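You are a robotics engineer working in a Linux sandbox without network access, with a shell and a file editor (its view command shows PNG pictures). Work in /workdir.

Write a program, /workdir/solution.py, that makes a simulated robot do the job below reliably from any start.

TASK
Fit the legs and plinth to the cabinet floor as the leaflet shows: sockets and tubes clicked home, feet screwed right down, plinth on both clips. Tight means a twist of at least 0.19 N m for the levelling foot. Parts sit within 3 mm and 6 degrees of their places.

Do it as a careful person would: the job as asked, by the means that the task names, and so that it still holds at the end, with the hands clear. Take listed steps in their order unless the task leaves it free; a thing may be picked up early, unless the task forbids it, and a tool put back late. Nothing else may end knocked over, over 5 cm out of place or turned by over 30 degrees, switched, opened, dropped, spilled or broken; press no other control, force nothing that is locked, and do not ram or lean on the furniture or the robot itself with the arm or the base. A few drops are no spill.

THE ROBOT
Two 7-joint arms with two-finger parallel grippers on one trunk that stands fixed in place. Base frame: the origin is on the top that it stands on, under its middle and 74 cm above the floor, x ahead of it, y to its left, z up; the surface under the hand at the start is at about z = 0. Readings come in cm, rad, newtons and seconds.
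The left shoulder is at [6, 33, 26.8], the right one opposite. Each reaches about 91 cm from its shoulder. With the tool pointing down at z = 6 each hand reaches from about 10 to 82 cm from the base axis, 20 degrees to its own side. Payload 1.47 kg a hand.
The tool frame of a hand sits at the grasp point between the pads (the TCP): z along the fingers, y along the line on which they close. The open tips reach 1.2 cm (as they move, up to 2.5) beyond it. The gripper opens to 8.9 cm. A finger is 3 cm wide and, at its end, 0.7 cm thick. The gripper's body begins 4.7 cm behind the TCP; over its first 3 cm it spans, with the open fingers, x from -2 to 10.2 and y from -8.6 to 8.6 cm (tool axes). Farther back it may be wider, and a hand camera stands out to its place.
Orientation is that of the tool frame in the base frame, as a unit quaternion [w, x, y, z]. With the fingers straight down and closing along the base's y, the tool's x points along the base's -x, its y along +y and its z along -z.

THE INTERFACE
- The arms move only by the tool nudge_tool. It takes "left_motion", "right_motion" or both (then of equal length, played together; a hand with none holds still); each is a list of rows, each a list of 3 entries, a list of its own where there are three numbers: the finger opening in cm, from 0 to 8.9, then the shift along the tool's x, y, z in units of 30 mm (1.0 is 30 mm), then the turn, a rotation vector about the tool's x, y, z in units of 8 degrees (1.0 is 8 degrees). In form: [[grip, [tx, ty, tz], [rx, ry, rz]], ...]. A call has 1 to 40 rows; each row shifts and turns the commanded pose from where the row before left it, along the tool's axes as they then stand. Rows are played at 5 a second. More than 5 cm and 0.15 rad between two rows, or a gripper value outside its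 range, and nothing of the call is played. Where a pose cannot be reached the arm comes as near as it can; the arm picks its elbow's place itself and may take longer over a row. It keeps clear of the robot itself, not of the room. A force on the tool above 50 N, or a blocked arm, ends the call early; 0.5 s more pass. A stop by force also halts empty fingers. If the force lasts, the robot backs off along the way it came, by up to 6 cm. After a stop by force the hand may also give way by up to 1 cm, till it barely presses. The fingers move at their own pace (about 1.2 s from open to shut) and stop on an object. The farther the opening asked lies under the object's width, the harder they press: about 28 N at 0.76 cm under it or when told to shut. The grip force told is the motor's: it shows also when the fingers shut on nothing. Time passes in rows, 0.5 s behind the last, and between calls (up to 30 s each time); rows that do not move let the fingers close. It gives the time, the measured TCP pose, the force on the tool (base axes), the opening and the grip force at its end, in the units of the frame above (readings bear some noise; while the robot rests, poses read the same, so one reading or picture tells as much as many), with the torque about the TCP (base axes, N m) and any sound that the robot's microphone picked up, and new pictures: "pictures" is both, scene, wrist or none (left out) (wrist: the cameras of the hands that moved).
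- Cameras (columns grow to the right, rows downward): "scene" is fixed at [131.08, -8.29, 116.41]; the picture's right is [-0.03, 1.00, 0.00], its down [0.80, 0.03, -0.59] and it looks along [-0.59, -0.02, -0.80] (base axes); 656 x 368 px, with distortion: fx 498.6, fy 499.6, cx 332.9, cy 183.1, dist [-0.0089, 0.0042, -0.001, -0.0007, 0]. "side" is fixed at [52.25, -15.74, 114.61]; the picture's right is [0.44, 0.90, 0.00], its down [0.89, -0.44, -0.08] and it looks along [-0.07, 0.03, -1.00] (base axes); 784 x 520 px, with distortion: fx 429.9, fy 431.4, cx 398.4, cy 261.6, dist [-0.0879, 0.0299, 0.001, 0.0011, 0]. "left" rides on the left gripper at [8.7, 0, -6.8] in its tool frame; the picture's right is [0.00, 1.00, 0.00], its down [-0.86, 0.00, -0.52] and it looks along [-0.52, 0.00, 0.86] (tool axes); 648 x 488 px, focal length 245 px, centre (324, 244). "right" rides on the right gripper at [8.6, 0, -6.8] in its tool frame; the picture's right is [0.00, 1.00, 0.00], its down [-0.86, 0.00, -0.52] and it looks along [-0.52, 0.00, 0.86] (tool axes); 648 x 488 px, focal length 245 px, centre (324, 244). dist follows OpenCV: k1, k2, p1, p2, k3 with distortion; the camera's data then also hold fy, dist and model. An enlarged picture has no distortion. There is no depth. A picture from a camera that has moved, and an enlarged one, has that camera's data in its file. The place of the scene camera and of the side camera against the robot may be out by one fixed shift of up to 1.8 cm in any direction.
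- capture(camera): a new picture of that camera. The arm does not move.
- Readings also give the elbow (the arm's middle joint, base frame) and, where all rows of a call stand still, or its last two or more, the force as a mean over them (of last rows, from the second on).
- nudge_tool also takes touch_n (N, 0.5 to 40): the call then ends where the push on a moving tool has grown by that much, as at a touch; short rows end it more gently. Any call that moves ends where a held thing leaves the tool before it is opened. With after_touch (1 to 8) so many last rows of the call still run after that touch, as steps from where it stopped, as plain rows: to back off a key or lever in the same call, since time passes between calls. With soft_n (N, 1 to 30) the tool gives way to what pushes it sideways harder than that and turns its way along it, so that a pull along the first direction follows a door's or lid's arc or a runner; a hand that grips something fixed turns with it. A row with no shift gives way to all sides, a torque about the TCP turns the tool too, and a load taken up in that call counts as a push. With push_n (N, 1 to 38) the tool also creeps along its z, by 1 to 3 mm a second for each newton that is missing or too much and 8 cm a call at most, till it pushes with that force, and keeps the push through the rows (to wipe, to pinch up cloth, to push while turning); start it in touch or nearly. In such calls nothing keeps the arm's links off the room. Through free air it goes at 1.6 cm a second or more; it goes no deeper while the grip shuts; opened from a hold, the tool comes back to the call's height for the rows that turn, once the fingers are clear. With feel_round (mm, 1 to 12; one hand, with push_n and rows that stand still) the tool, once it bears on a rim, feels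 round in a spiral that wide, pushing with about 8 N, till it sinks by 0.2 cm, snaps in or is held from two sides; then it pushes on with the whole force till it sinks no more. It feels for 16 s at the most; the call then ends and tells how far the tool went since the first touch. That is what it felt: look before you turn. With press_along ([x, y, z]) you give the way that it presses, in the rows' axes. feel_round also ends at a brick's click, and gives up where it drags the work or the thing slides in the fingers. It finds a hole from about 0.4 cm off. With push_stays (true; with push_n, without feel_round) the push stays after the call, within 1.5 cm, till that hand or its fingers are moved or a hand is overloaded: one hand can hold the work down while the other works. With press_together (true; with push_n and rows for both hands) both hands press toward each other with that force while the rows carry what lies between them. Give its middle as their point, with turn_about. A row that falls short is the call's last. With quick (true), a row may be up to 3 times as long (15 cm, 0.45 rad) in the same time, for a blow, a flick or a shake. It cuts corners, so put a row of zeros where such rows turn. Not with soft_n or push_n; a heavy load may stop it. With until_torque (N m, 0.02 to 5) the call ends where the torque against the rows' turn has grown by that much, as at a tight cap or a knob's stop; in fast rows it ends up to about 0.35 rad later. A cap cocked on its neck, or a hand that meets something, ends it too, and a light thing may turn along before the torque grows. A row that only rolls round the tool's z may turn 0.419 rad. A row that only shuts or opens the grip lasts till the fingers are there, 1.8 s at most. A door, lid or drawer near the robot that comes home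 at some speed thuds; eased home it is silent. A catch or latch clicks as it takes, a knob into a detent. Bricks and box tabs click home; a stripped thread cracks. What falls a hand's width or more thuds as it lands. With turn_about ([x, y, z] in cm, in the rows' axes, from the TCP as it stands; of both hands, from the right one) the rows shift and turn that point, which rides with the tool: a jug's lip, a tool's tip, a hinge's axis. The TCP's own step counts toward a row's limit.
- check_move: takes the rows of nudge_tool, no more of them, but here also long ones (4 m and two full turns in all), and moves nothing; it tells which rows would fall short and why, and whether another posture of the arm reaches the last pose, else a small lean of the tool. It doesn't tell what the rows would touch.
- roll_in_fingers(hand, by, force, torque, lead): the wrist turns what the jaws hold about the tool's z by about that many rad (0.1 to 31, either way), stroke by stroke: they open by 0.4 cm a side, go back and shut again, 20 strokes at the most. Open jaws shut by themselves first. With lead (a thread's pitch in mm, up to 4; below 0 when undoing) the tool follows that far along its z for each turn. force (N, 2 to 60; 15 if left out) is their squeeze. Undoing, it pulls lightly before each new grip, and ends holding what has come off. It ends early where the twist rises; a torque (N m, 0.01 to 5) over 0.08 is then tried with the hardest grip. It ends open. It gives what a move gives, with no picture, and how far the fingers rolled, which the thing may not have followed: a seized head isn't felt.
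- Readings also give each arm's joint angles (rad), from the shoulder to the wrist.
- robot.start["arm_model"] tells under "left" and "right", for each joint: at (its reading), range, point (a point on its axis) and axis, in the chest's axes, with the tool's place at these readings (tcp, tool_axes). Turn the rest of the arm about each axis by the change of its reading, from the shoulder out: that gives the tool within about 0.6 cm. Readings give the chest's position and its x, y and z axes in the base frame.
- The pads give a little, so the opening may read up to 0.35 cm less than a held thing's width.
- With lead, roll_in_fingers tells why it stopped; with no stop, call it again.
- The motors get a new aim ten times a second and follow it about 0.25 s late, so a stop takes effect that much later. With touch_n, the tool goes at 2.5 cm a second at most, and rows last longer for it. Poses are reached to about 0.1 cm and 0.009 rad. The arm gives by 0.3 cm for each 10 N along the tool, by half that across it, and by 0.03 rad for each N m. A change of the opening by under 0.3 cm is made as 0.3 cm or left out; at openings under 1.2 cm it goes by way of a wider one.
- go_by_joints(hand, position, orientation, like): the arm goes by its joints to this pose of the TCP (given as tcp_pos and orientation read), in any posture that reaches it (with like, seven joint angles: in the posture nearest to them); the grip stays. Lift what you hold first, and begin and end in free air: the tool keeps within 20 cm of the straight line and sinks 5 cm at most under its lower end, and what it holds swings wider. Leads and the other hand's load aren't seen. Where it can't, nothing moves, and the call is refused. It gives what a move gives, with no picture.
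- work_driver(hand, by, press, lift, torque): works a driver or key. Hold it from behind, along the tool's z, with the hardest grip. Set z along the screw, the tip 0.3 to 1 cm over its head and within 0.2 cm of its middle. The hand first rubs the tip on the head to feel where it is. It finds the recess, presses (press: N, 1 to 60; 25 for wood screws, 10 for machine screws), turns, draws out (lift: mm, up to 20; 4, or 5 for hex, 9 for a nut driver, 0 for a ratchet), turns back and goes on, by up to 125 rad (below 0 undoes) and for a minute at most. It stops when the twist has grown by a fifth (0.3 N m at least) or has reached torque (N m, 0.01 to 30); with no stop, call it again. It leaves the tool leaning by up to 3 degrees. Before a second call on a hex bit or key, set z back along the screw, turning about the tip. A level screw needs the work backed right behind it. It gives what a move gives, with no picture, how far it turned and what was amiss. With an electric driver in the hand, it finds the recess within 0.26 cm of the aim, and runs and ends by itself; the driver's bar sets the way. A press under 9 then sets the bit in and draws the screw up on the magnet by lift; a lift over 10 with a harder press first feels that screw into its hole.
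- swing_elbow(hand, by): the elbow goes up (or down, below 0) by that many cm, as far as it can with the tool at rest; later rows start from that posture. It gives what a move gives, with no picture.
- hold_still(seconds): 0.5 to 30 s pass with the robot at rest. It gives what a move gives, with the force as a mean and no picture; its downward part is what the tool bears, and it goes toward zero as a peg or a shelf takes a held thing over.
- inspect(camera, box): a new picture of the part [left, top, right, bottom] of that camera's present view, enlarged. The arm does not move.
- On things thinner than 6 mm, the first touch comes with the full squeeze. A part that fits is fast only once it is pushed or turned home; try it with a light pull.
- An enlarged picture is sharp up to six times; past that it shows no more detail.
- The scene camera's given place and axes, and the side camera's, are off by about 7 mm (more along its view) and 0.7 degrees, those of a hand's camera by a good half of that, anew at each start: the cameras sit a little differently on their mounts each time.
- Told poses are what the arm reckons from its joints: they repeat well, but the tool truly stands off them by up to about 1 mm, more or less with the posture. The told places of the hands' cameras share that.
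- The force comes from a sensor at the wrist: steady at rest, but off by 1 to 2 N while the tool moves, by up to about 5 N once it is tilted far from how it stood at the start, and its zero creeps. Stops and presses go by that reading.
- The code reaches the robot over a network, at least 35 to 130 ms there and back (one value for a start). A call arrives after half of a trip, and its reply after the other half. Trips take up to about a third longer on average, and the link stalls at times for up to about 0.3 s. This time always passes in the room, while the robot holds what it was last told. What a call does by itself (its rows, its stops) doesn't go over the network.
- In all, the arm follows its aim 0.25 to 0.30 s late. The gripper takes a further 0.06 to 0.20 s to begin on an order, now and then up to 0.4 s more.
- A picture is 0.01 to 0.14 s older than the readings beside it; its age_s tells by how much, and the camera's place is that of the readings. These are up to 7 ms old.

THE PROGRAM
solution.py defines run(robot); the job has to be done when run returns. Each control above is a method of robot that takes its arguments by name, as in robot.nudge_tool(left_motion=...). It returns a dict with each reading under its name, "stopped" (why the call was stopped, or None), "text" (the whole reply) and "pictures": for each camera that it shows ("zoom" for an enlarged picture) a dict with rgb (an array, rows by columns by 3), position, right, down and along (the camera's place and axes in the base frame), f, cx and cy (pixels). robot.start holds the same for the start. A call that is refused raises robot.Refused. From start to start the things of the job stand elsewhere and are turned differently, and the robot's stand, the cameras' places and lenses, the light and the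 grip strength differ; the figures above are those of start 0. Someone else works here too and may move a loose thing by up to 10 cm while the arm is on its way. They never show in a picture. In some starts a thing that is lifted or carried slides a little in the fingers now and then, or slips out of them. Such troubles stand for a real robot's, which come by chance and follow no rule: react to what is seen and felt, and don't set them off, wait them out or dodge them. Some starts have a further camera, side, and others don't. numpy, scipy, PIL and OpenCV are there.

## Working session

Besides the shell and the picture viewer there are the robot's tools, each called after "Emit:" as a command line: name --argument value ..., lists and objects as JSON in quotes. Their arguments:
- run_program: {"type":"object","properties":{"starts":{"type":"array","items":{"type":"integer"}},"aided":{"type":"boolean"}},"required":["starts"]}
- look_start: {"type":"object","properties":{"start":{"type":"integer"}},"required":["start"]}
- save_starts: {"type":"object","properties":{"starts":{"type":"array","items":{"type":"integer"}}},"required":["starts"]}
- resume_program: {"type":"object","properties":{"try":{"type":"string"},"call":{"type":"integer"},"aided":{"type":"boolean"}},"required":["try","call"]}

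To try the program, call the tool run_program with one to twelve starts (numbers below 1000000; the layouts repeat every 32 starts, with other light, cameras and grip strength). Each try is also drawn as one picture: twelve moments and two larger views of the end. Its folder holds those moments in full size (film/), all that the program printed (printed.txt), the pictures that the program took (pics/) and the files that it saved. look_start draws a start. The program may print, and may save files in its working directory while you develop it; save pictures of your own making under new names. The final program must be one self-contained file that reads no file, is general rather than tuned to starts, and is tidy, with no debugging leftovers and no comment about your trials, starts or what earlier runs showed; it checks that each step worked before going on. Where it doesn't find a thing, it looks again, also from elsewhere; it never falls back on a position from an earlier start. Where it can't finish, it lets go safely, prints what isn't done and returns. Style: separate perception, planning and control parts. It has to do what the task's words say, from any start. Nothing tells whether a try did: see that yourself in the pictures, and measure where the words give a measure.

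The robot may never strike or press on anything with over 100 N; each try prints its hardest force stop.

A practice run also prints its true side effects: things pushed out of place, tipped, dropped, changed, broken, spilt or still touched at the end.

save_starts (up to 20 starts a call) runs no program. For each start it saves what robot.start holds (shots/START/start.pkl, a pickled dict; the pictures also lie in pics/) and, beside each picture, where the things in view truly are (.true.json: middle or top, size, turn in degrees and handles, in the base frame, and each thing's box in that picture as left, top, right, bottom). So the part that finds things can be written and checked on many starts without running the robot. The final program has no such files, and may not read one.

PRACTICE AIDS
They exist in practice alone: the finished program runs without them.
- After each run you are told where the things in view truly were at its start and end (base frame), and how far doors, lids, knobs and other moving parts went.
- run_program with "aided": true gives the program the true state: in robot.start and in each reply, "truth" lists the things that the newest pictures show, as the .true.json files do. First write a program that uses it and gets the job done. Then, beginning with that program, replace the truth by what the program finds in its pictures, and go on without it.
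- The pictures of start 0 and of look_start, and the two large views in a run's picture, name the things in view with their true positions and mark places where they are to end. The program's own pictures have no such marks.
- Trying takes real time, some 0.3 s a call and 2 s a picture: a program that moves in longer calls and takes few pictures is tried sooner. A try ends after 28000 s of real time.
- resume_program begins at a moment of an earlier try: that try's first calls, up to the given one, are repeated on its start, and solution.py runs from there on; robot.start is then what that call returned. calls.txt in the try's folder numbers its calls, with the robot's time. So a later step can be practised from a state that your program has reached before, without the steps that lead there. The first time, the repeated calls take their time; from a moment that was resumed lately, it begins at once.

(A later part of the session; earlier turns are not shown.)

View /workdir/tmp/m.png

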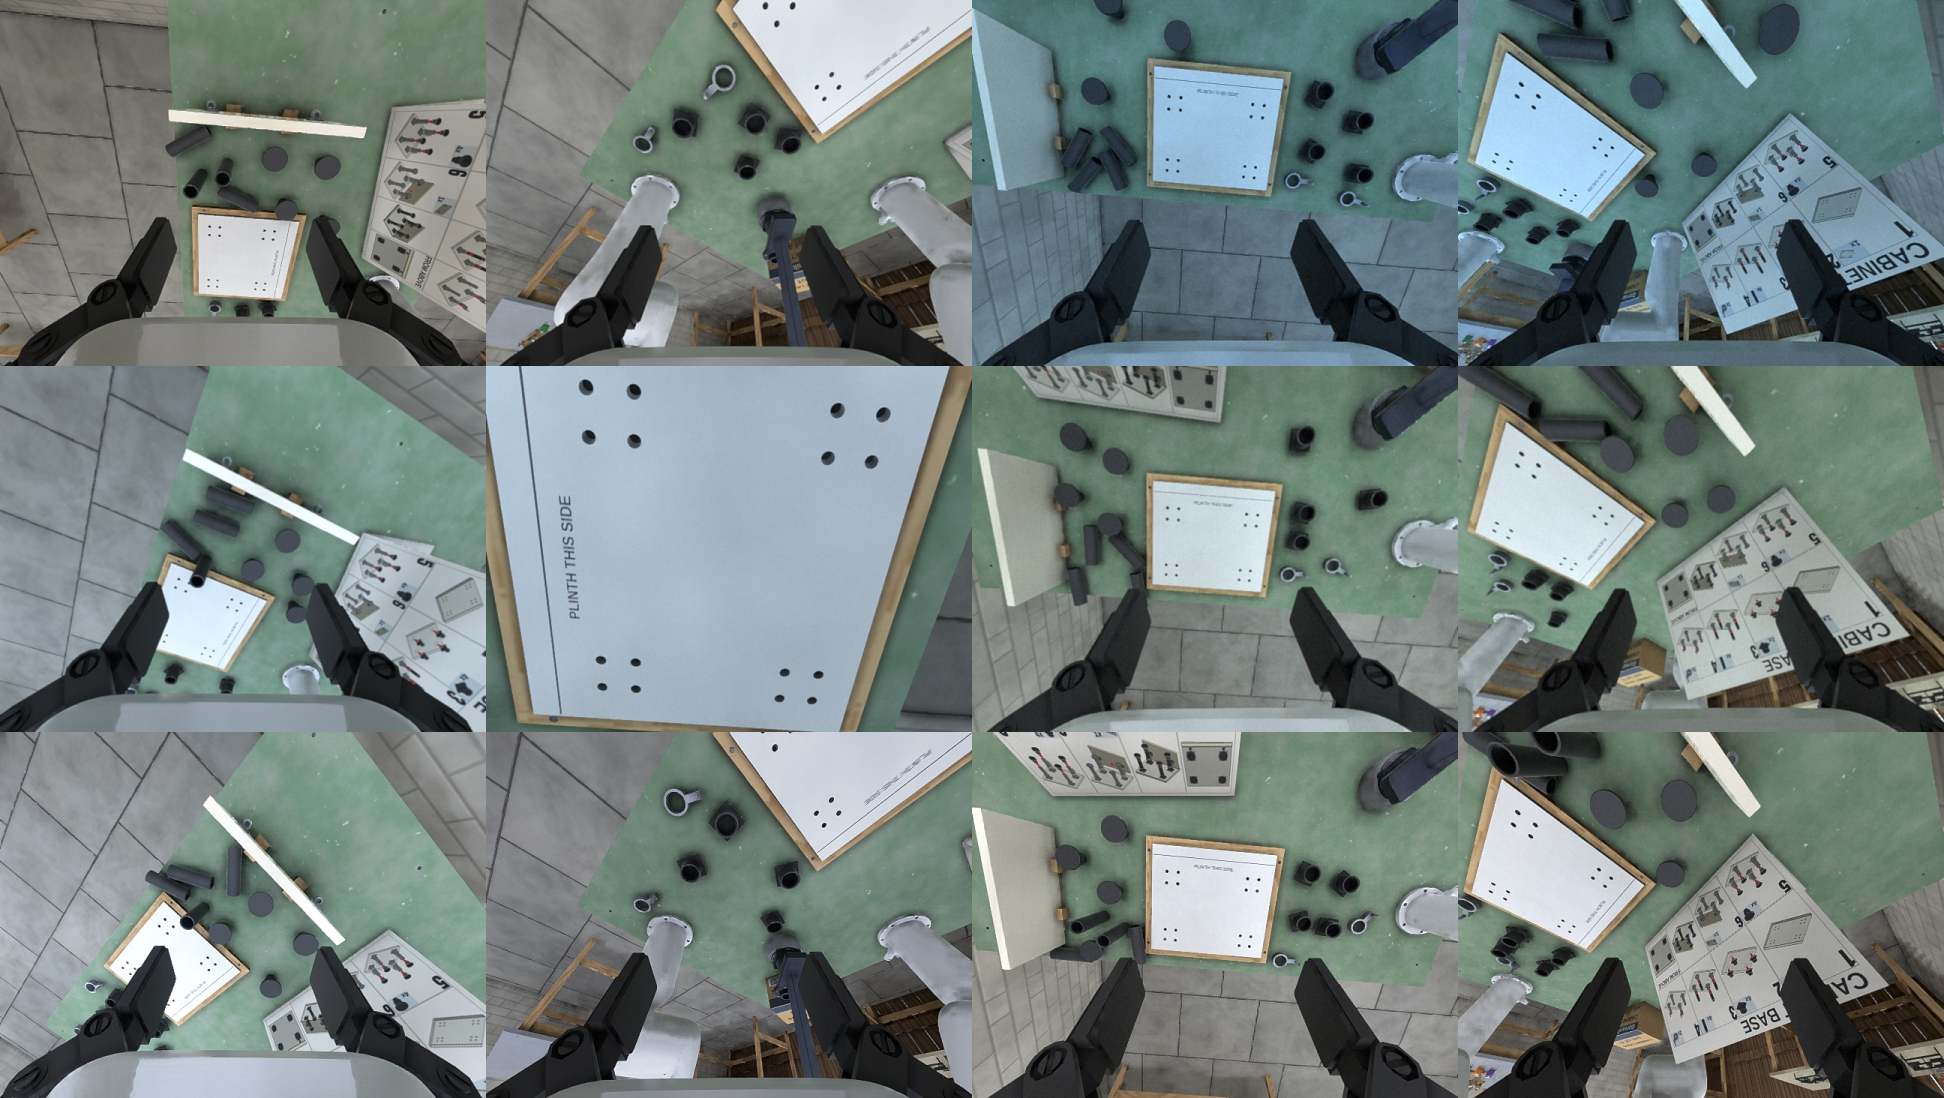

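```bash
cd /workdir && ls && ls src runs tmp
```

```text
an0.py
fake.py
mont.py
pics
runs
shots
solution.py
src
st.py
start0
t1.py
t2.py
tmp
runs:
002_start0
003_start0
004_start0
005_start0
006_start0
007_start0
008_start1
008_start13
008_start17
008_start4
008_start7
008_start8

src:
e1.py
e2.py
e3.py
e4.py
e5.py
e6.py
kin0.py
kin1.py
lib0.py
p1_base.py
p3_plan.py

tmp:
cal0_l.npy
cal0_r.npy
m.png
m2.png
```

```bash
cd /workdir && cat src/p1_base.py src/p3_plan.py
```

```text
"""Fit four legs and a plinth to a cabinet floor with a two-armed robot.

The file has four parts: the shapes of the things, perception, planning and control.
Lengths are in cm, angles in rad; a pose is a 4 x 4 matrix in the base frame.
"""
import itertools
from dataclasses import dataclass, field
from functools import cached_property, lru_cache

import cv2
import numpy as np
from scipy import ndimage
from scipy.optimize import least_squares
from scipy.spatial.transform import Rotation

# ======================================================================================
# Geometry and the shapes of the things
# ======================================================================================

X, Y, Z = np.eye(3)
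HANDS = ("left", "right")
rad = np.radians


class Setback(Exception):
    """A step did not work out; the message says what was seen or felt."""


def unit(v):
    return v / (np.linalg.norm(v, axis=-1, keepdims=True) + 1e-12)


def pose(position=(0, 0, 0), rotation=np.eye(3)):
    position, rotation = np.asarray(position, float), np.asarray(rotation, float)
    T = np.zeros(np.broadcast_shapes(position.shape[:-1], rotation.shape[:-2]) + (4, 4))
    T[..., :3, :3], T[..., :3, 3], T[..., 3, 3] = rotation, position, 1
    return T


def turn(axis, angle):
    """The pose (or poses, for many angles) that turns about an axis through the origin."""
    angle = np.asarray(angle, float)[..., None, None]
    K = np.cross(np.eye(3), axis)
    return pose(rotation=np.eye(3) + np.sin(angle) * K + (1 - np.cos(angle)) * (K @ K))


def inverse(T):
    Rt = np.swapaxes(T[..., :3, :3], -1, -2)
    return pose(-(Rt @ T[..., :3, 3:])[..., 0], Rt)


def apply(T, points):
    points = np.asarray(points, float)
    if points.ndim == 1:
        return T[..., :3, :3] @ points + T[..., :3, 3]
    return points @ np.swapaxes(T[..., :3, :3], -1, -2) + T[..., None, :3, 3]


def raised(T, height):
    return pose(np.multiply.outer(height, Z)) @ T


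def rotation_between(A, B):
    """The rotation vector from pose A to pose B, in A's axes."""
    return Rotation.from_matrix(A[:3, :3].T @ B[:3, :3]).as_rotvec()


def distance(A, B):
    return np.linalg.norm(A[..., :3, 3] - B[..., :3, 3], axis=-1)


def lean(T):
    """The angle between a pose's z axis and the upright."""
    return np.arccos(np.clip(T[..., 2, 2], -1, 1))


def heading(T):
    return np.arctan2(T[..., 1, 0], T[..., 0, 0])


DOWN = turn(Y, np.pi)


@dataclass(frozen=True)
class Prism:
    """A box with rounded upright corners and bevelled rims; a cylinder is a special case."""
    x: tuple
    y: tuple
    z: tuple
    radius: float = 0.0
    bevel: float = 0.0

    @cached_property
    def centre(self):
        return np.mean([self.x, self.y, self.z], axis=1)

    @cached_property
    def half(self):
        return np.ptp([self.x, self.y, self.z], axis=1) / 2

    def ring(self, z, inset=0.0):
        count = 4 if self.radius == 0 else 16 if self.radius < 0.5 else 64
        angles = (np.arange(count) + 0.5) * 2 * np.pi / count
        outward = np.c_[np.cos(angles), np.sin(angles)]
        corner = max(self.radius, inset)
        xy = np.sign(outward) * (self.half[:2] - corner) + outward * (corner - inset)
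        return np.c_[self.centre[:2] + xy, np.full(count, z)]

    @cached_property
    def vertices(self):
        low, high = sorted(self.z)
        levels = {(low, self.bevel), (low + self.bevel, 0), (high - self.bevel, 0), (high, self.bevel)}
        return np.vstack([self.ring(z, inset) for z, inset in sorted(levels)])

    def surface(self, spacing, inset=0.0):
        """Points on the side walls, about `spacing` apart."""
        inset = min(inset, 0.9 * self.half.min())
        reach = self.half[2] - inset
        loop = self.ring(0, inset)
        loop = np.vstack([loop, loop[:1]])
        along = np.r_[0, np.cumsum(np.linalg.norm(np.diff(loop, axis=0), axis=1))]
        breaks = along if self.radius < 0.5 else along[[0, -1]]
        stops = np.concatenate([np.linspace(a, b, int((b - a) / spacing) + 1, endpoint=False)
                                for a, b in zip(breaks, breaks[1:])])
        loop = np.column_stack([np.interp(stops, along, c) for c in loop.T])
        heights = self.centre[2] + np.linspace(-reach, reach, int(2 * reach / spacing) + 2)
        return np.vstack([loop + z * Z for z in heights])


def cylinder(radius, low, high, at=(0, 0), bevel=0.0):
    return Prism((at[0] - radius, at[0] + radius), (at[1] - radius, at[1] + radius), (low, high), radius, bevel)


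def block(length, width, low, high, radius=0.0, bevel=0.0):
    return Prism((-length / 2, length / 2), (-width / 2, width / 2), (low, high), radius, bevel)


@dataclass(frozen=True, eq=False)
class Shape:
    """A kind of thing. Its z axis is upright once it is fitted, with z = 0 at its lowest point."""
    name: str
    pieces: tuple
    width: float = 0.0      # between the fingers
    holds: tuple = ()       # (height on the axis, distance from the fingertips) of the pinch
    symmetry: int = 1       # equal turns about z; 0 for a round thing
    rests: tuple = (0,)     # the leans, about x and in degrees, in which it can lie
    colour: str = ""

    @cached_property
    def vertices(self):
        return np.vstack([p.vertices for p in self.pieces])

    @cached_property
    def centre(self):
        return (self.vertices.min(axis=0) + self.vertices.max(axis=0)) / 2

    @cached_property
    def reach(self):
        return np.linalg.norm(self.vertices - self.centre, axis=1).max()

    @cached_property
    def skin(self):
        return np.vstack([p.surface(max(1.0, self.reach / 7)) for p in self.pieces])

    def depth(self, points):
        """Signed distance of points (in the shape's own frame) from its surface."""
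        nearest = np.full(len(points), np.inf)
        for piece in self.pieces:
            x, y, z = (np.abs(points - piece.centre) - piece.half + (piece.radius, piece.radius, 0)).T
            side = np.hypot(np.maximum(x, 0), np.maximum(y, 0)) + np.minimum(np.maximum(x, y), 0) - piece.radius
            gap = np.hypot(np.maximum(side, 0), np.maximum(z, 0)) + np.minimum(np.maximum(side, z), 0)
            nearest = np.minimum(nearest, gap)
        return nearest


@dataclass(eq=False)
class Thing:
    shape: Shape
    pose: np.ndarray
    fitted: bool = False

    @property
    def centre(self):
        return apply(self.pose, self.shape.centre)


PANEL_TOP = 1.8
STATIONS = np.array([(10, 6), (-10, 6), (10, -9), (-10, -9)], float)    # the first two face the plinth
PEGS = np.array([(1.4, 1.4), (-1.4, 1.4), (-1.4, -1.4), (1.4, -1.4)])
HOLES = np.c_[(STATIONS[:, None] + PEGS).reshape(-1, 2), np.full(16, PANEL_TOP)]
HOLE_RADIUS = 0.43

SOCKET = Shape("socket", (cylinder(2.0, 1.4, 4.1), block(5, 5, 0.9, 1.4, 0.15, 0.08),
                          *(cylinder(0.4, 0, 0.9, tuple(at), 0.1) for at in PEGS)),
               4.0, ((3.1, 1.4), (3.5, 0.9)), 4, (0, 100, 180), "dark")
TUBE = Shape("tube", (cylinder(1.55, 0, 10.4, bevel=0.04),),
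             3.1, ((9.0, 1.3), (8.0, 0.9), (6.8, 0.9), (5.6, 0.9), (8.0, 0.4), (6.8, 0.4)), 0, (0, 90), "dark")
CLIP = Shape("clip", (cylinder(2.0, 0, 1.6), Prism((-0.5, 0.5), (1.9, 4.8), (0, 1.6), 0.1, 0.05),
                      cylinder(0.35, 1.6, 3.8, (0, 4.2), 0.25)),
             4.0, ((1.3, 0.65), (1.4, 0.3)), 1, (0, 160), "grey")
FOOT = Shape("foot", (cylinder(2.8, 4.1, 4.9, bevel=0.1), cylinder(1.7, 1.4, 4.1), cylinder(1.15, 0, 1.4)),
             5.6, ((4.5, 1.0),), 0, (0, 68, 180), "dark")
PLINTH = Shape("plinth", (block(29.8, 1.6, 0, 14.2), *(cylinder(0.8, 5.0, 6.4, (x, -1.9)) for x in (-10, 10))),
               1.6, ((12.4, 1.8),))
PANEL = Shape("panel", (block(30, 27, 0, PANEL_TOP), block(33.4, 30.4, 0, 1.4)))
LEAFLET = Shape("leaflet", tuple(Prism((-21, 21), (14.5 * k / 8, 19.3), (26.5 * k / 8, 26.5 * (k + 1) / 8))
                                 for k in range(8)))
MAST = Shape("mast", (Prism((-15, 7), (-6.5, 6.5), (0, 14), 5), Prism((-30, 4), (-4.5, 4.5), (0, 110), 3)))
COLUMN = Shape("column", (cylinder(6.8, 0, 33),))

FULL_OPEN = 8.9


def tip_reach(gap):
    """How far the fingertips reach beyond the TCP: the fingers swing on parallel links."""
    return np.sqrt(5.5 ** 2 - (3.55 - (FULL_OPEN - gap) / 2) ** 2) - 3.0


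@lru_cache(maxsize=None)
def finger_pieces(gap):
    tip, pieces = tip_reach(gap), []
    for side in (-1, 1):
        face, pad, back = side * (gap / 2 + np.array([0, 0.7, 1.35]))
        pieces += [Prism((-1.5, 1.5), (face, pad), (tip - 4.1, tip)),
                   Prism((-0.8, 0.8), (pad, back), (tip - 4.3, tip - 0.85))]
    return pieces


def knuckle_balls(gap):
    tip = tip_reach(gap)
    links = [(-0.7, 1.2, -4.7, 1.0), (0.7, 1.2, -4.7, 1.0), (0, 2.4, -6.1, 1.35), (0, 3.3, -7.8, 1.3)]
    return np.array([(x, side * (gap / 2 + y), tip + z, r) for side in (-1, 1) for x, y, z, r in links])


# Balls (x, y, z, radius) that wrap the robot with some room to spare.
PALM_BALLS = np.array(
    [(x, y, -5.9, 1.3) for x in (-1.2, 1.2) for y in (-4.2, -2.1, 0, 2.1, 4.2)]
    + [(0, y, -8.2, 3.0) for y in (-2.8, 0, 2.8)]
    + [(0, -1.8, -12, 3.7), (0, 1.8, -12, 3.7), (0, 0, -16.5, 5.0), (-4, 0, -10, 2.8),
       (4.6, 0, -11.6, 1.8), (6.8, 0, -10, 1.8), (9.3, 0, -8, 2.9)])
UPPER_ARM_BALLS = np.array([(0, -8.5, 10, 5), (0, 0, 13, 6), (0, 0, 21, 6.5)])
FOREARM_BALLS = np.array([(0, -7, 0, 7), (0, 7, 0, 7), (-7.75, 0, 8, 7), (-7.75, 0, 16, 6), (-7.75, 0, 23, 6.5)])
WRIST_BALLS = np.array([(0, -5.5, 0, 5.8), (0, 3.5, 0, 5.8), (-7.6, 0, -3, 6), (-7.6, 0, 3, 5.3)])


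@lru_cache(maxsize=None)
def hand_balls(gap):
    points = np.vstack([p.surface(1.1) for p in finger_pieces(gap)])
    return np.vstack([np.c_[points, np.zeros(len(points))], knuckle_balls(gap), PALM_BALLS])


def carry(T, balls):
    """Balls given in the frame T (or a stack of frames), in the base frame."""
    centres = apply(T, balls[:, :3])
    return np.concatenate([centres, np.broadcast_to(balls[:, 3:], centres.shape[:-1] + (1,))], axis=-1)


# ======================================================================================
# Planning
# ======================================================================================

class Kinematics:
    """One arm: joints that turn about z and y by turns. Planned postures keep the elbow up."""

    def __init__(self, model, chest):
        points, axes = np.array(model["point"]) + chest, unit(np.array(model["axis"], float))
        self.low, self.high = np.array(model["range"]).T
        T, origins, signs = np.eye(4), [], []
        for point, axis, reading in zip(points, axes, model["at"]):
            origins.append(apply(T, point))
            signs.append(np.sign((T[:3, :3] @ axis).sum()))
            T = T @ pose(point) @ turn(axis, -reading) @ pose(-point)
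        tool = T @ pose(np.array(model["tcp"]) + chest, np.array(model["tool_axes"]).T)
        self.signs, self.shoulder = np.array(signs), origins[1]
        self.upper_arm, self.forearm = origins[3] - origins[1], origins[5] - origins[3]
        self.hand, self.tool_turn = tool[:3, 3] - origins[5], turn(Z, heading(tool))

    def frames(self, joints):
        """The poses of the upper arm, the forearm, the wrist and the tool."""
        q = np.moveaxis(np.asarray(joints) * self.signs, -1, 0)
        upper = pose(self.shoulder) @ turn(Z, q[0]) @ turn(Y, q[1])
        fore = upper @ turn(Z, q[2]) @ pose(self.upper_arm) @ turn(Y, q[3])
        wrist = fore @ pose(self.forearm) @ turn(Z, q[4]) @ turn(Y, q[5])
        return upper, fore, wrist, wrist @ pose(self.hand) @ turn(Z, q[6]) @ self.tool_turn

    def solve(self, tools):
        """Joint angles for a stack of tool poses, and which of them can be reached."""
        a, b = np.linalg.norm(self.upper_arm), np.linalg.norm(self.forearm)
        bend_a, bend_b = (np.arctan2(v[0], v[2]) for v in (self.upper_arm, self.forearm))
        wanted = tools @ self.tool_turn.T
        wrist = tools[:, :3, 3] - self.hand[2] * tools[:, :3, 2] - self.shoulder
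        for _ in range(14):
            out, span = np.hypot(wrist[:, 0], wrist[:, 1]), np.linalg.norm(wrist, axis=1)
            elbow = np.arccos(np.clip((span ** 2 - a * a - b * b) / (2 * a * b), -1, 1))
            q1 = np.arctan2(wrist[:, 1], wrist[:, 0])
            q2 = np.arctan2(out, wrist[:, 2]) - np.arctan2(b * np.sin(elbow), a + b * np.cos(elbow)) - bend_a
            q4 = elbow + bend_a - bend_b
            fore = turn(Z, q1) @ turn(Y, q2 + q4)
            rest = np.swapaxes(fore, 1, 2) @ wanted
            q5, q6 = np.arctan2(rest[:, 1, 2], rest[:, 0, 2]), lean(rest)
            miss = tools[:, :3, 3] - self.shoulder - apply(fore @ turn(Z, q5) @ turn(Y, q6), self.hand) - wrist
            wrist = wrist + 0.8 * miss
        q7 = np.arctan2(rest[:, 2, 1], -rest[:, 2, 0])
        joints = np.column_stack([q1, q2, 0 * q1, q4, q5, q6, q7]) * self.signs
        within = np.all((joints > self.low + 0.08) & (joints < self.high - 0.08), axis=1)
        return joints, within & (np.linalg.norm(miss, axis=1) < 0.1) & (elbow > 0.3) & (q6 > 0.3)

    def balls(self, joints):
        """The balls round the upper arm, the forearm and the wrist."""
        return [carry(T, b) for T, b in zip(self.frames(joints), (UPPER_ARM_BALLS, FOREARM_BALLS, WRIST_BALLS))]


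PLENTY = 3.0    # clearances above this are not told apart


def clearance(balls, things):
    """The least gap between sets of balls (..., n, 4) and the things or the table."""
    flat = balls.reshape(-1, 4)
    gaps = np.minimum(flat[:, 2] - flat[:, 3], PLENTY)
    for thing in things:
        offset = flat[:, :3] - thing.centre
        near = np.flatnonzero(np.einsum("ij,ij->i", offset, offset) < (thing.shape.reach + PLENTY + flat[:, 3]) ** 2)
        depth = thing.shape.depth(apply(inverse(thing.pose), flat[near, :3]))
        gaps[near] = np.minimum(gaps[near], depth - flat[near, 3])
    return gaps.reshape(balls.shape[:-1]).min(axis=-1)


def ball_gap(a, b):
    apart = np.linalg.norm(a[..., :, None, :3] - b[..., None, :, :3], axis=-1)
    return (apart - a[..., :, None, 3] - b[..., None, :, 3]).min(axis=(-1, -2))


class Space:
    """The room that one arm has among the given things and the other arm."""

    def __init__(self, kinematics, things, other_arm):
        self.kinematics, self.things, self.other_arm = kinematics, things, other_arm

    def room_at(self, joints, hand, tools=None):
        """The clearance of the arm and of the balls `hand` (in the tool frame) in these postures."""
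        upper, fore, wrist = self.kinematics.balls(joints)
        tools = self.kinematics.frames(joints)[-1] if tools is None else tools
        room = clearance(np.concatenate([upper, fore, wrist, carry(tools, hand)], axis=1), self.things)
        bulk = np.concatenate([wrist, carry(tools, hand[::-4])], axis=1)
        apart = ball_gap(np.concatenate([upper, fore, bulk], axis=1), self.other_arm) - PLENTY
        return np.minimum.reduce([room, apart, ball_gap(bulk, upper)])

    def check(self, tools, hand):
        """Joint angles and clearance for tool poses of any array shape; out of reach is -PLENTY."""
        flat = tools.reshape(-1, 4, 4)
        joints, reachable = self.kinematics.solve(flat)
        room = np.full(len(flat), -PLENTY)
        if reachable.any():
            room[reachable] = self.room_at(joints[reachable], hand, flat[reachable])
        return joints.reshape(tools.shape[:-2] + (7,)), room.reshape(tools.shape[:-2])

    def swing_is_clear(self, start, goal, hand):
        """Whether the arm can go straight by its joints; near its ends it may be as tight as they are."""
        count = int(np.abs(goal - start).max() / 0.05) + 8
        path = np.linspace(start, goal, count)
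        room = self.room_at(path, hand)
        corners = apply(self.kinematics.frames(path)[-1], 5 * np.eye(3))
        gone = [np.linalg.norm(corners - corners[end], axis=2).max(axis=1) for end in (0, -1)]
        needed = np.minimum(room[0] + 0.12 * gone[0], room[-1] + 0.12 * gone[1]) - 0.15
        return bool(np.all(room >= np.minimum(needed, 1.2)))

    def route(self, start, goal, hand):
        """Postures to pass on the lowest clear way from start to goal, or None."""
        def above(joints):
            tool = self.kinematics.frames(joints)[-1]
            lifted, ok = self.kinematics.solve(raised(tool, np.array([4, 8, 13, 19, 26])))
            folded = [joints - (0, back, 0, 0, 0, 0, 0) for back in (0.25, 0.5) if joints[1] - back > -1.3]
            return [joints] + [q for q in [*lifted[ok], *folded] if self.swing_is_clear(joints, q, hand)]

        if self.swing_is_clear(start, goal, hand):
            return [goal]
        ups, downs = above(start), above(goal)
        for i, j in sorted(itertools.product(range(len(ups)), range(len(downs))), key=lambda n: (max(n), sum(n)))[1:]:
            if self.swing_is_clear(ups[i], downs[j], hand):
                return [ups[i]] * (i > 0) + [downs[j]] * (j > 0) + [goal]
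        return None


def viewpoints(space, camera, joints, target, count, span, hand):
    """Up to `count` postures from which the camera sees the target from well spread directions."""
    around, slant, roll = np.meshgrid(rad(np.arange(0, 360, 20)), rad([12, 20, 28]), rad([0, -40, 40, -80, 80, 180]))
    around, slant, roll = around.ravel(), slant.ravel(), roll.ravel()
    eyes = (pose(target) @ turn(Z, around) @ turn(Y, slant) @ pose(span * Z) @ turn(Z, roll - np.pi / 2)
            @ turn(X, np.pi - rad(10)))
    postures, room = space.check(eyes @ inverse(camera), hand)
    merit = np.where(room > 0.5, -0.05 * np.abs(roll), -np.inf)
    chosen, sights = [], eyes[:, :3, 3] / span
    spread = 0.3 * slant - 0.05 * np.abs(postures - joints).max(axis=1)
    while len(chosen) < count and np.isfinite(merit).any():
        chosen.append(np.argmax(merit + spread))
        merit[chosen[-1]] = -np.inf
        spread = np.linalg.norm(sights[:, None] - sights[chosen], axis=2).min(axis=1)
    tours = [postures[list(order)] for order in itertools.permutations(chosen)]
    return list(min(tours, key=lambda t: np.abs(np.diff(np.vstack([joints, t]), axis=0)).max(axis=1, initial=0).sum()))
```

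```bash
cd /workdir && cat src/e6.py && cat st.py mont.py fake.py an0.py
```

```text
import pickle
def quaternion(T):
    return [float(v) for v in np.roll(Rotation.from_matrix(T[:3,:3]).as_quat(),1)]
def run(robot):
    S=robot.start; last=dict(S); log=[]
    K={h:Kinematics(S['arm_model'][h],np.array(S['chest position'])) for h in HANDS}
    tool=lambda h: pose(last[h+'_tcp_pos'],Rotation.from_quat(np.roll(last[h+'_orientation'],-1)).as_matrix())
    campose=lambda P: pose(P['position'],np.array([P['right'],P['down'],P['along']]).T)
    cam={h:inverse(tool(h))@campose(S['pictures'][h]) for h in HANDS}
    J=lambda h: np.array(last[h+'_joint angles'])
    fixed=[Thing(MAST,pose()),Thing(Shape('unknown',(Prism((30,120),(-90,90),(0,27)),)),pose())]
    def space(h):
        o=HANDS[1-HANDS.index(h)]
        return Space(K[h],fixed,np.vstack([*K[o].balls(J(o)),carry(tool(o),hand_balls(8.9)[::-3])]))
    def go(h,q):
        r=space(h).route(J(h),q,hand_balls(8.9))
        if r is None: print('no route',h,q); return False
        for q in r:
            T=K[h].frames(q)[-1]
            try: last.update(robot.go_by_joints(hand=h,position=T[:3,3].tolist(),orientation=quaternion(T),like=q.tolist()))
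            except robot.Refused as e: print('refused',h,np.round(J(h),2),np.round(q,2),e); return False
            if np.abs(J(h)-q).max()>.15 or last['stopped'] or 'leant' in last['text']: print('DEV',h,np.round(q,2),np.round(J(h),2),last['stopped'])
        return True
    def pic(h,tag,X=None):
        if X is None: P=robot.capture(camera=h)['pictures'][h]
        else:
            q=apply(inverse(tool(h)@cam[h]),X);P0=S['pictures'][h];uv=q[:,:2]/q[:,2:]*P0['f']+[P0['cx'],P0['cy']]
            box=np.clip(np.r_[uv.min(0)-14,uv.max(0)+14],0,[648,488]*2).astype(int).tolist()
            P=robot.inspect(camera=h,box=box)['pictures']['zoom']
        log.append((h,tag,P,{k:v for k,v in last.items() if k not in('pictures','text')}))
    b=[t for t in S['truth'] if 'board' in t['name']][0]['centre']
    panel=pose([b[0]-28.85,b[1]+29.1,0])@turn(Z,rad(135))
    park={'left':K['left'].solve((pose([28,52,36])@turn(Z,rad(220))@DOWN)[None])[0][0],'right':K['right'].solve((pose([38,-42,38])@turn(Z,rad(165))@DOWN)[None])[0][0]}
    for h in HANDS:
        d=max(0,33-tool(h)[2,3])
        last.update(robot.nudge_tool(**{h+'_motion':[[8.9,[0,0,-d/9],[0,0,0]]]*3}))
    go('left',park['left'])
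    go('right',K['right'].solve((pose([45,-5,40])@turn(Z,rad(50))@DOWN@turn(Y,rad(18)))[None])[0][0]); pic('right','over')
    for h,zones in(('right',[(-25,22,3),(-33,-3,5)]),('left',[(32,3,4)])):
        for q in viewpoints(space(h),cam[h],J(h),apply(panel,[0,-1.5,1.8]),4,42,hand_balls(8.9)):
            if go(h,q):
                pic(h,'cal'); pic(h,'calz',apply(panel,HOLES))
        for x,y,n in zones:
            for q in viewpoints(space(h),cam[h],J(h),apply(panel,[x,y,1.8]),n,42,hand_balls(8.9)):
                if go(h,q): pic(h,'sur')
        if h=='right': go(h,park[h])
    pickle.dump(log,open('log.pkl','wb')); print(len(log))
import json,glob,pickle,numpy as np
def truth(s):
    T={}
    for f in glob.glob(f'/workdir/shots/{s}/pics/*.true.json'):
        for t in json.load(open(f))['things']:
            T[(t['name'],tuple(t.get('centre',t.get('top',[]))))]=t
    return sorted(T.values(),key=lambda t:t['name'])
def start(s): return pickle.load(open(f'/workdir/shots/{s}/start.pkl','rb'))
if __name__=='__main__':
  for s in [0,1]+list(range(3,20)):
    S=start(s); T=truth(s)
    print('==',s,list(S['pictures']),S['left_tcp_pos'],S['right_tcp_pos'],S['chest position'],S['arm_model']['left']['point'][0],[ (k,p['rgb'].shape[:2],p['f'],np.round(p['position']).tolist()) for k,p in S['pictures'].items() if k in('scene','side')], S['pictures']['left']['f'],S['pictures']['left']['rgb'].shape)
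    names=sorted(set(t['name'] for t in T))
    for n in names:
        tt=[t for t in T if t['name']==n]
        print('  ',n[-6:],set(tuple(t['size']) for t in tt),[(round(t['centre'][0]),round(t['centre'][1]))+((t['yaw'],) if len(tt)==1 else ()) for t in tt],set(t['tilt'] for t in tt))
import sys,cv2,numpy as np
def mont(files,out,cols=2,scale=1.0,label=True):
    ims=[cv2.imread(f) if isinstance(f,str) else f for f in files]
    ims=[cv2.resize(i,None,fx=scale,fy=scale,interpolation=cv2.INTER_CUBIC if scale>1 else cv2.INTER_AREA) for i in ims]
    h=max(i.shape[0] for i in ims);w=max(i.shape[1] for i in ims)
    rows=(len(ims)+cols-1)//cols
    M=np.zeros((rows*h,cols*w,3),np.uint8)
    for k,i in enumerate(ims):
        if label and isinstance(files[k],str): cv2.putText(i,files[k][-34:],(3,12),0,0.45,(0,255,255),1)
        M[k//cols*h:k//cols*h+i.shape[0],k%cols*w:k%cols*w+i.shape[1]]=i
    cv2.imwrite(out,M)
if __name__=='__main__':
    mont(sys.argv[4:],sys.argv[1],int(sys.argv[2]),float(sys.argv[3]))
import numpy as np,st,sys,time
exec(open('solution.py').read())
class R:
    class Refused(Exception):pass
    def __init__(s,n): s.start=st.start(n); s.start['truth']=st.truth(n)
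    def go_by_joints(s,hand,position,orientation,like):
        print(hand,np.round(position),np.round(like,2)); return {hand+'_tcp_pos':position,hand+'_orientation':orientation,hand+'_joint angles':like}
    def nudge_tool(s,**k): return {}
    def capture(s,camera): return {'pictures':{camera:None}}
    def inspect(s,camera,box): print(box);return {'pictures':{'zoom':None}}
t=time.time();run(R(int(sys.argv[1])));print(time.time()-t)
import sys,pickle,glob,numpy as np,cv2
sys.path.insert(0,'src')
from lib0 import *
from scipy.optimize import least_squares
np.set_printoptions(precision=3,suppress=True,linewidth=170)
def load(f):
    P,last,tr=pickle.load(open(f+'.pkl','rb')); P['rgb']=cv2.imread(f+'.png')[:,:,::-1].copy(); P['A']=np.array([P['right'],P['down'],P['along']]).T; P['last']=last;P['truth']=tr; return P
def proj(P,X,c=np.zeros(7)):
    A=P['A']@rv(c[3:6]); q=(np.asarray(X)-P['position']-P['A']@c[:3])@A
    return q[...,:2]/q[...,2:]*P['f']*(1+c[6])+[P['cx']-.5,P['cy']-.5]
def back(P,uv,z,c=np.zeros(7)):
    A=P['A']@rv(c[3:6]);o=P['position']+P['A']@c[:3]; uv=np.asarray(uv,float)
    d=np.concatenate([(uv-[P['cx']-.5,P['cy']-.5])/P['f'],np.ones(uv.shape[:-1]+(1,))],-1)@A.T
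    return o+d*((z-o[2])/d[...,2:])
def holes(P):
    g=P['rgb'].astype(np.float32).mean(2)
    k=int(P['f']/20)|1
    bg=cv2.morphologyEx(cv2.GaussianBlur(g,(0,0),1.5),cv2.MORPH_CLOSE,np.ones((k,k)))
    n=cv2.resize(g/bg,None,fx=4,fy=4,interpolation=cv2.INTER_LINEAR)
    out=[]
    for c in cv2.findContours((n<.72).astype(np.uint8),cv2.RETR_LIST,cv2.CHAIN_APPROX_NONE)[0]:
        if len(c)<20: continue
        uv=(c[:,0]+.5)/4-.5; X=back(P,uv,1.8)
        (x,y),(a,b),_=cv2.fitEllipse((X[:,:2]).astype(np.float32))
        u=uv.mean(0).astype(int)
        if .65<a and b<1.1 and b-a<.12 and bg[u[1],u[0]]>150 and abs(cv2.contourArea(X[:,:2].astype(np.float32))/(a*b*np.pi/4)-1)<.03: out.append((proj(P,[x,y,1.8]),np.array([x,y]),(a+b)/2))
    return out
if __name__=='__main__':
  d='runs/004_start0/'
  C=np.array([40.4,-11.2]);Rp=rz(np.radians(135))[:2,:2]
  for h in 'rl':
   for pat in('?_?','?'):
    obs=[];ids=[]
    for f in sorted(glob.glob(d+h+pat+'.png')):
        P=load(f[:-4])
        for uv,xy,dia in holes(P):
            l=(xy-C)@Rp
            if abs(l[0])>14 or abs(l[0])<7 or abs(l[1])>13: continue
            k=[i for i,x in enumerate(ids) if np.linalg.norm(x-xy)<1.5]
            if not k: ids.append(xy);k=[len(ids)-1]
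            obs.append((P,uv,k[0],dia))
    for usef in (0,1):
        def res(x):
            c=np.r_[x[:6],x[6]*usef];H=x[8:].reshape(-1,2)
            return np.concatenate([(proj(P,[*H[k],x[7]],c)-uv)/P['f']*33 for P,uv,k,_ in obs])
        s=least_squares(res,np.r_[np.zeros(7),1.8,np.ravel(ids)],loss='soft_l1',f_scale=.05)
        print(h,pat,len(obs),len(ids),'rms',np.sqrt((s.fun**2).mean()).round(4),s.x[:3],np.degrees(s.x[3:6]),s.x[6:8],'dia',np.median([o[3] for o in obs]))
        if not usef and pat!='?':
            print(((s.x[8:].reshape(-1,2)-C)@Rp).T); np.save('tmp/cal0_%s.npy'%h,np.r_[s.x[:6],0])
   P=obs[0][0];hh={'r':'right','l':'left'}[h];R=qmat(P['last'][hh+'_orientation']);print(R.T@(P['position']-P['last'][hh+'_tcp_pos']),(R.T@P['A']).T.ravel())
  ims=[]
  for n in['h8','h6','h4','h3','h0','hs']:
    P=load(d+n);p=np.array(P['last']['left_tcp_pos']);R=qmat(P['last']['left_orientation'])
    s=20;a,z=np.meshgrid(np.arange(-11*s,11*s)/s,np.arange(-24*s,4*s)/s)
    X=p+a[...,None]*R[:,0 if n=='hs' else 1]+z[...,None]*R[:,2]
    uv=proj(P,X).astype(np.float32);im=cv2.remap(P['rgb'][:,:,::-1],uv[...,0],uv[...,1],cv2.INTER_LINEAR)
    im[::2*s,::2]=(0,0,255);im[::2,s::2*s]=(0,0,255);im[24*s]=(255,0,0);im[:,11*s]=(255,0,0);ims.append(im)
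  from mont import mont; mont(ims,'tmp/m.png',3)
```

```bash
cd /workdir && python3 mont.py tmp/m.png 3 0.8 runs/003_start0/{a1,a4,a2,a3,b6,c6}.png && python3 mont.py tmp/m2.png 3 0.8 runs/004_start0/{p3,p4,p5,p6,f0,f1}.png; cat src/lib0.py
```

```text
import numpy as np, cv2, pickle
from scipy.spatial.transform import Rotation as Rot
def unit(v):
    v=np.asarray(v,float); return v/np.linalg.norm(v)
def qmat(q): return Rot.from_quat([q[1],q[2],q[3],q[0]]).as_matrix()
def matq(R):
    q=Rot.from_matrix(R).as_quat(); return [float(q[3]),float(q[0]),float(q[1]),float(q[2])]
def rv(v): return Rot.from_rotvec(v).as_matrix()
def rz(a): return rv([0,0,a])
DOWN=np.diag([-1.,1,-1])
def down(yaw,pitch=0): return rz(np.radians(yaw))@DOWN@rv([0,np.radians(pitch),0])
class Bot:
    def __init__(s,robot):
        s.r=robot; s.last=robot.start; s.grip={h:robot.start[h+'_finger_gap'] for h in('left','right')}; s.n=0; s.log=[]
    def pose(s,h): return np.array(s.last[h+'_tcp_pos'],float),qmat(s.last[h+'_orientation'])
    def rows(s,h,p1,R1,step=4.,ang=.14,grip=None,start=None):
        p0,R0=start or s.pose(h)
        if grip is not None: s.grip[h]=grip
        w=Rot.from_matrix(R0.T@R1).as_rotvec(); d=np.asarray(p1)-p0
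        n=max(1,int(np.ceil(max(np.linalg.norm(d)/step,np.linalg.norm(w)/ang))))
        return [[min(8.9,s.grip[h]),list((R0@rv(w*i/n)).T@d/n/3),list(np.degrees(w/n)/8)] for i in range(n)]
    def play(s,h,rows,**k):
        for i in range(0,len(rows),40):
            s.last=s.r.nudge_tool(**{h+'_motion':rows[i:i+40]},**k)
            if s.last['stopped']: break
        return s.last
    def move(s,h,p,R=None,step=4.,ang=.14,grip=None,**k):
        if R is None: R=s.pose(h)[1]
        r=s.play(h,s.rows(h,p,R,step,ang,grip),**k); s.show(h,'move %s'%np.round(p,2)); return r
    def show(s,h,t=''):
        r=s.last
        extra=[l for l in r['text'].split('\n') if not l.startswith(('left_','right_','left j','right j','t:','chest','stopped'))]
        print(t,'t=%.1f'%r['t'],r[h+'_tcp_pos'],'F',r[h+'_contact_force'],'T',r[h+'_torque'],'gap',r[h+'_finger_gap'],r[h+'_grasp_force'],'stop',(r['stopped'] or '')[:110],extra)
    def setgrip(s,h,g):
        s.grip[h]=g; s.play(h,[[g,[0,0,0],[0,0,0]]]*2); s.show(h,'grip')
    def pic(s,cam,name,box=None):
        r=s.r.inspect(camera=cam,box=[int(b) for b in box]) if box is not None else s.r.capture(camera=cam)
        P=r['pictures']['zoom' if box is not None else cam]
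        cv2.imwrite(name+'.png',P['rgb'][:,:,::-1])
        pickle.dump(({k:v for k,v in P.items() if k!='rgb'},{k:v for k,v in s.last.items() if k not in('pictures',)},r.get('truth')),open(name+'.pkl','wb'))
        return r,P
    def zoom_at(s,cam,name,X,w):
        if cam in('left','right'):
            p,R=s.pose(cam); c=p+R@[8.7,0,-6.8]; A=R@np.array([[0,1,0],[-.857,0,-.516],[-.516,0,.857]]).T; f,cx,cy=245.3,324,244;W,H=648,488
        else:
            P=s.r.start['pictures'][cam]; c=P['position'];A=np.array([P['right'],P['down'],P['along']]).T;f,cx,cy=P['f'],P['cx'],P['cy'];H,W=P['rgb'].shape[:2]
        q=A.T@(np.asarray(X)-c); u,v=cx+f*q[0]/q[2],cy+f*q[1]/q[2]; hw=f*w/2/q[2]; hh=hw*H/W
        u=np.clip(u,hw,W-hw);v=np.clip(v,hh,H-hh)
        return s.pic(cam,name,[u-hw,v-hh,u+hw,v+hh])
    def look(s,h,X,R,dist):
        p=np.asarray(X)-R@(np.array([8.7,0,-6.8])+dist*np.array([-.516,0,.857]))
        return s.move(h,p,R)
def things(r,n): return [t for t in r['truth'] if n in t['name']]
```

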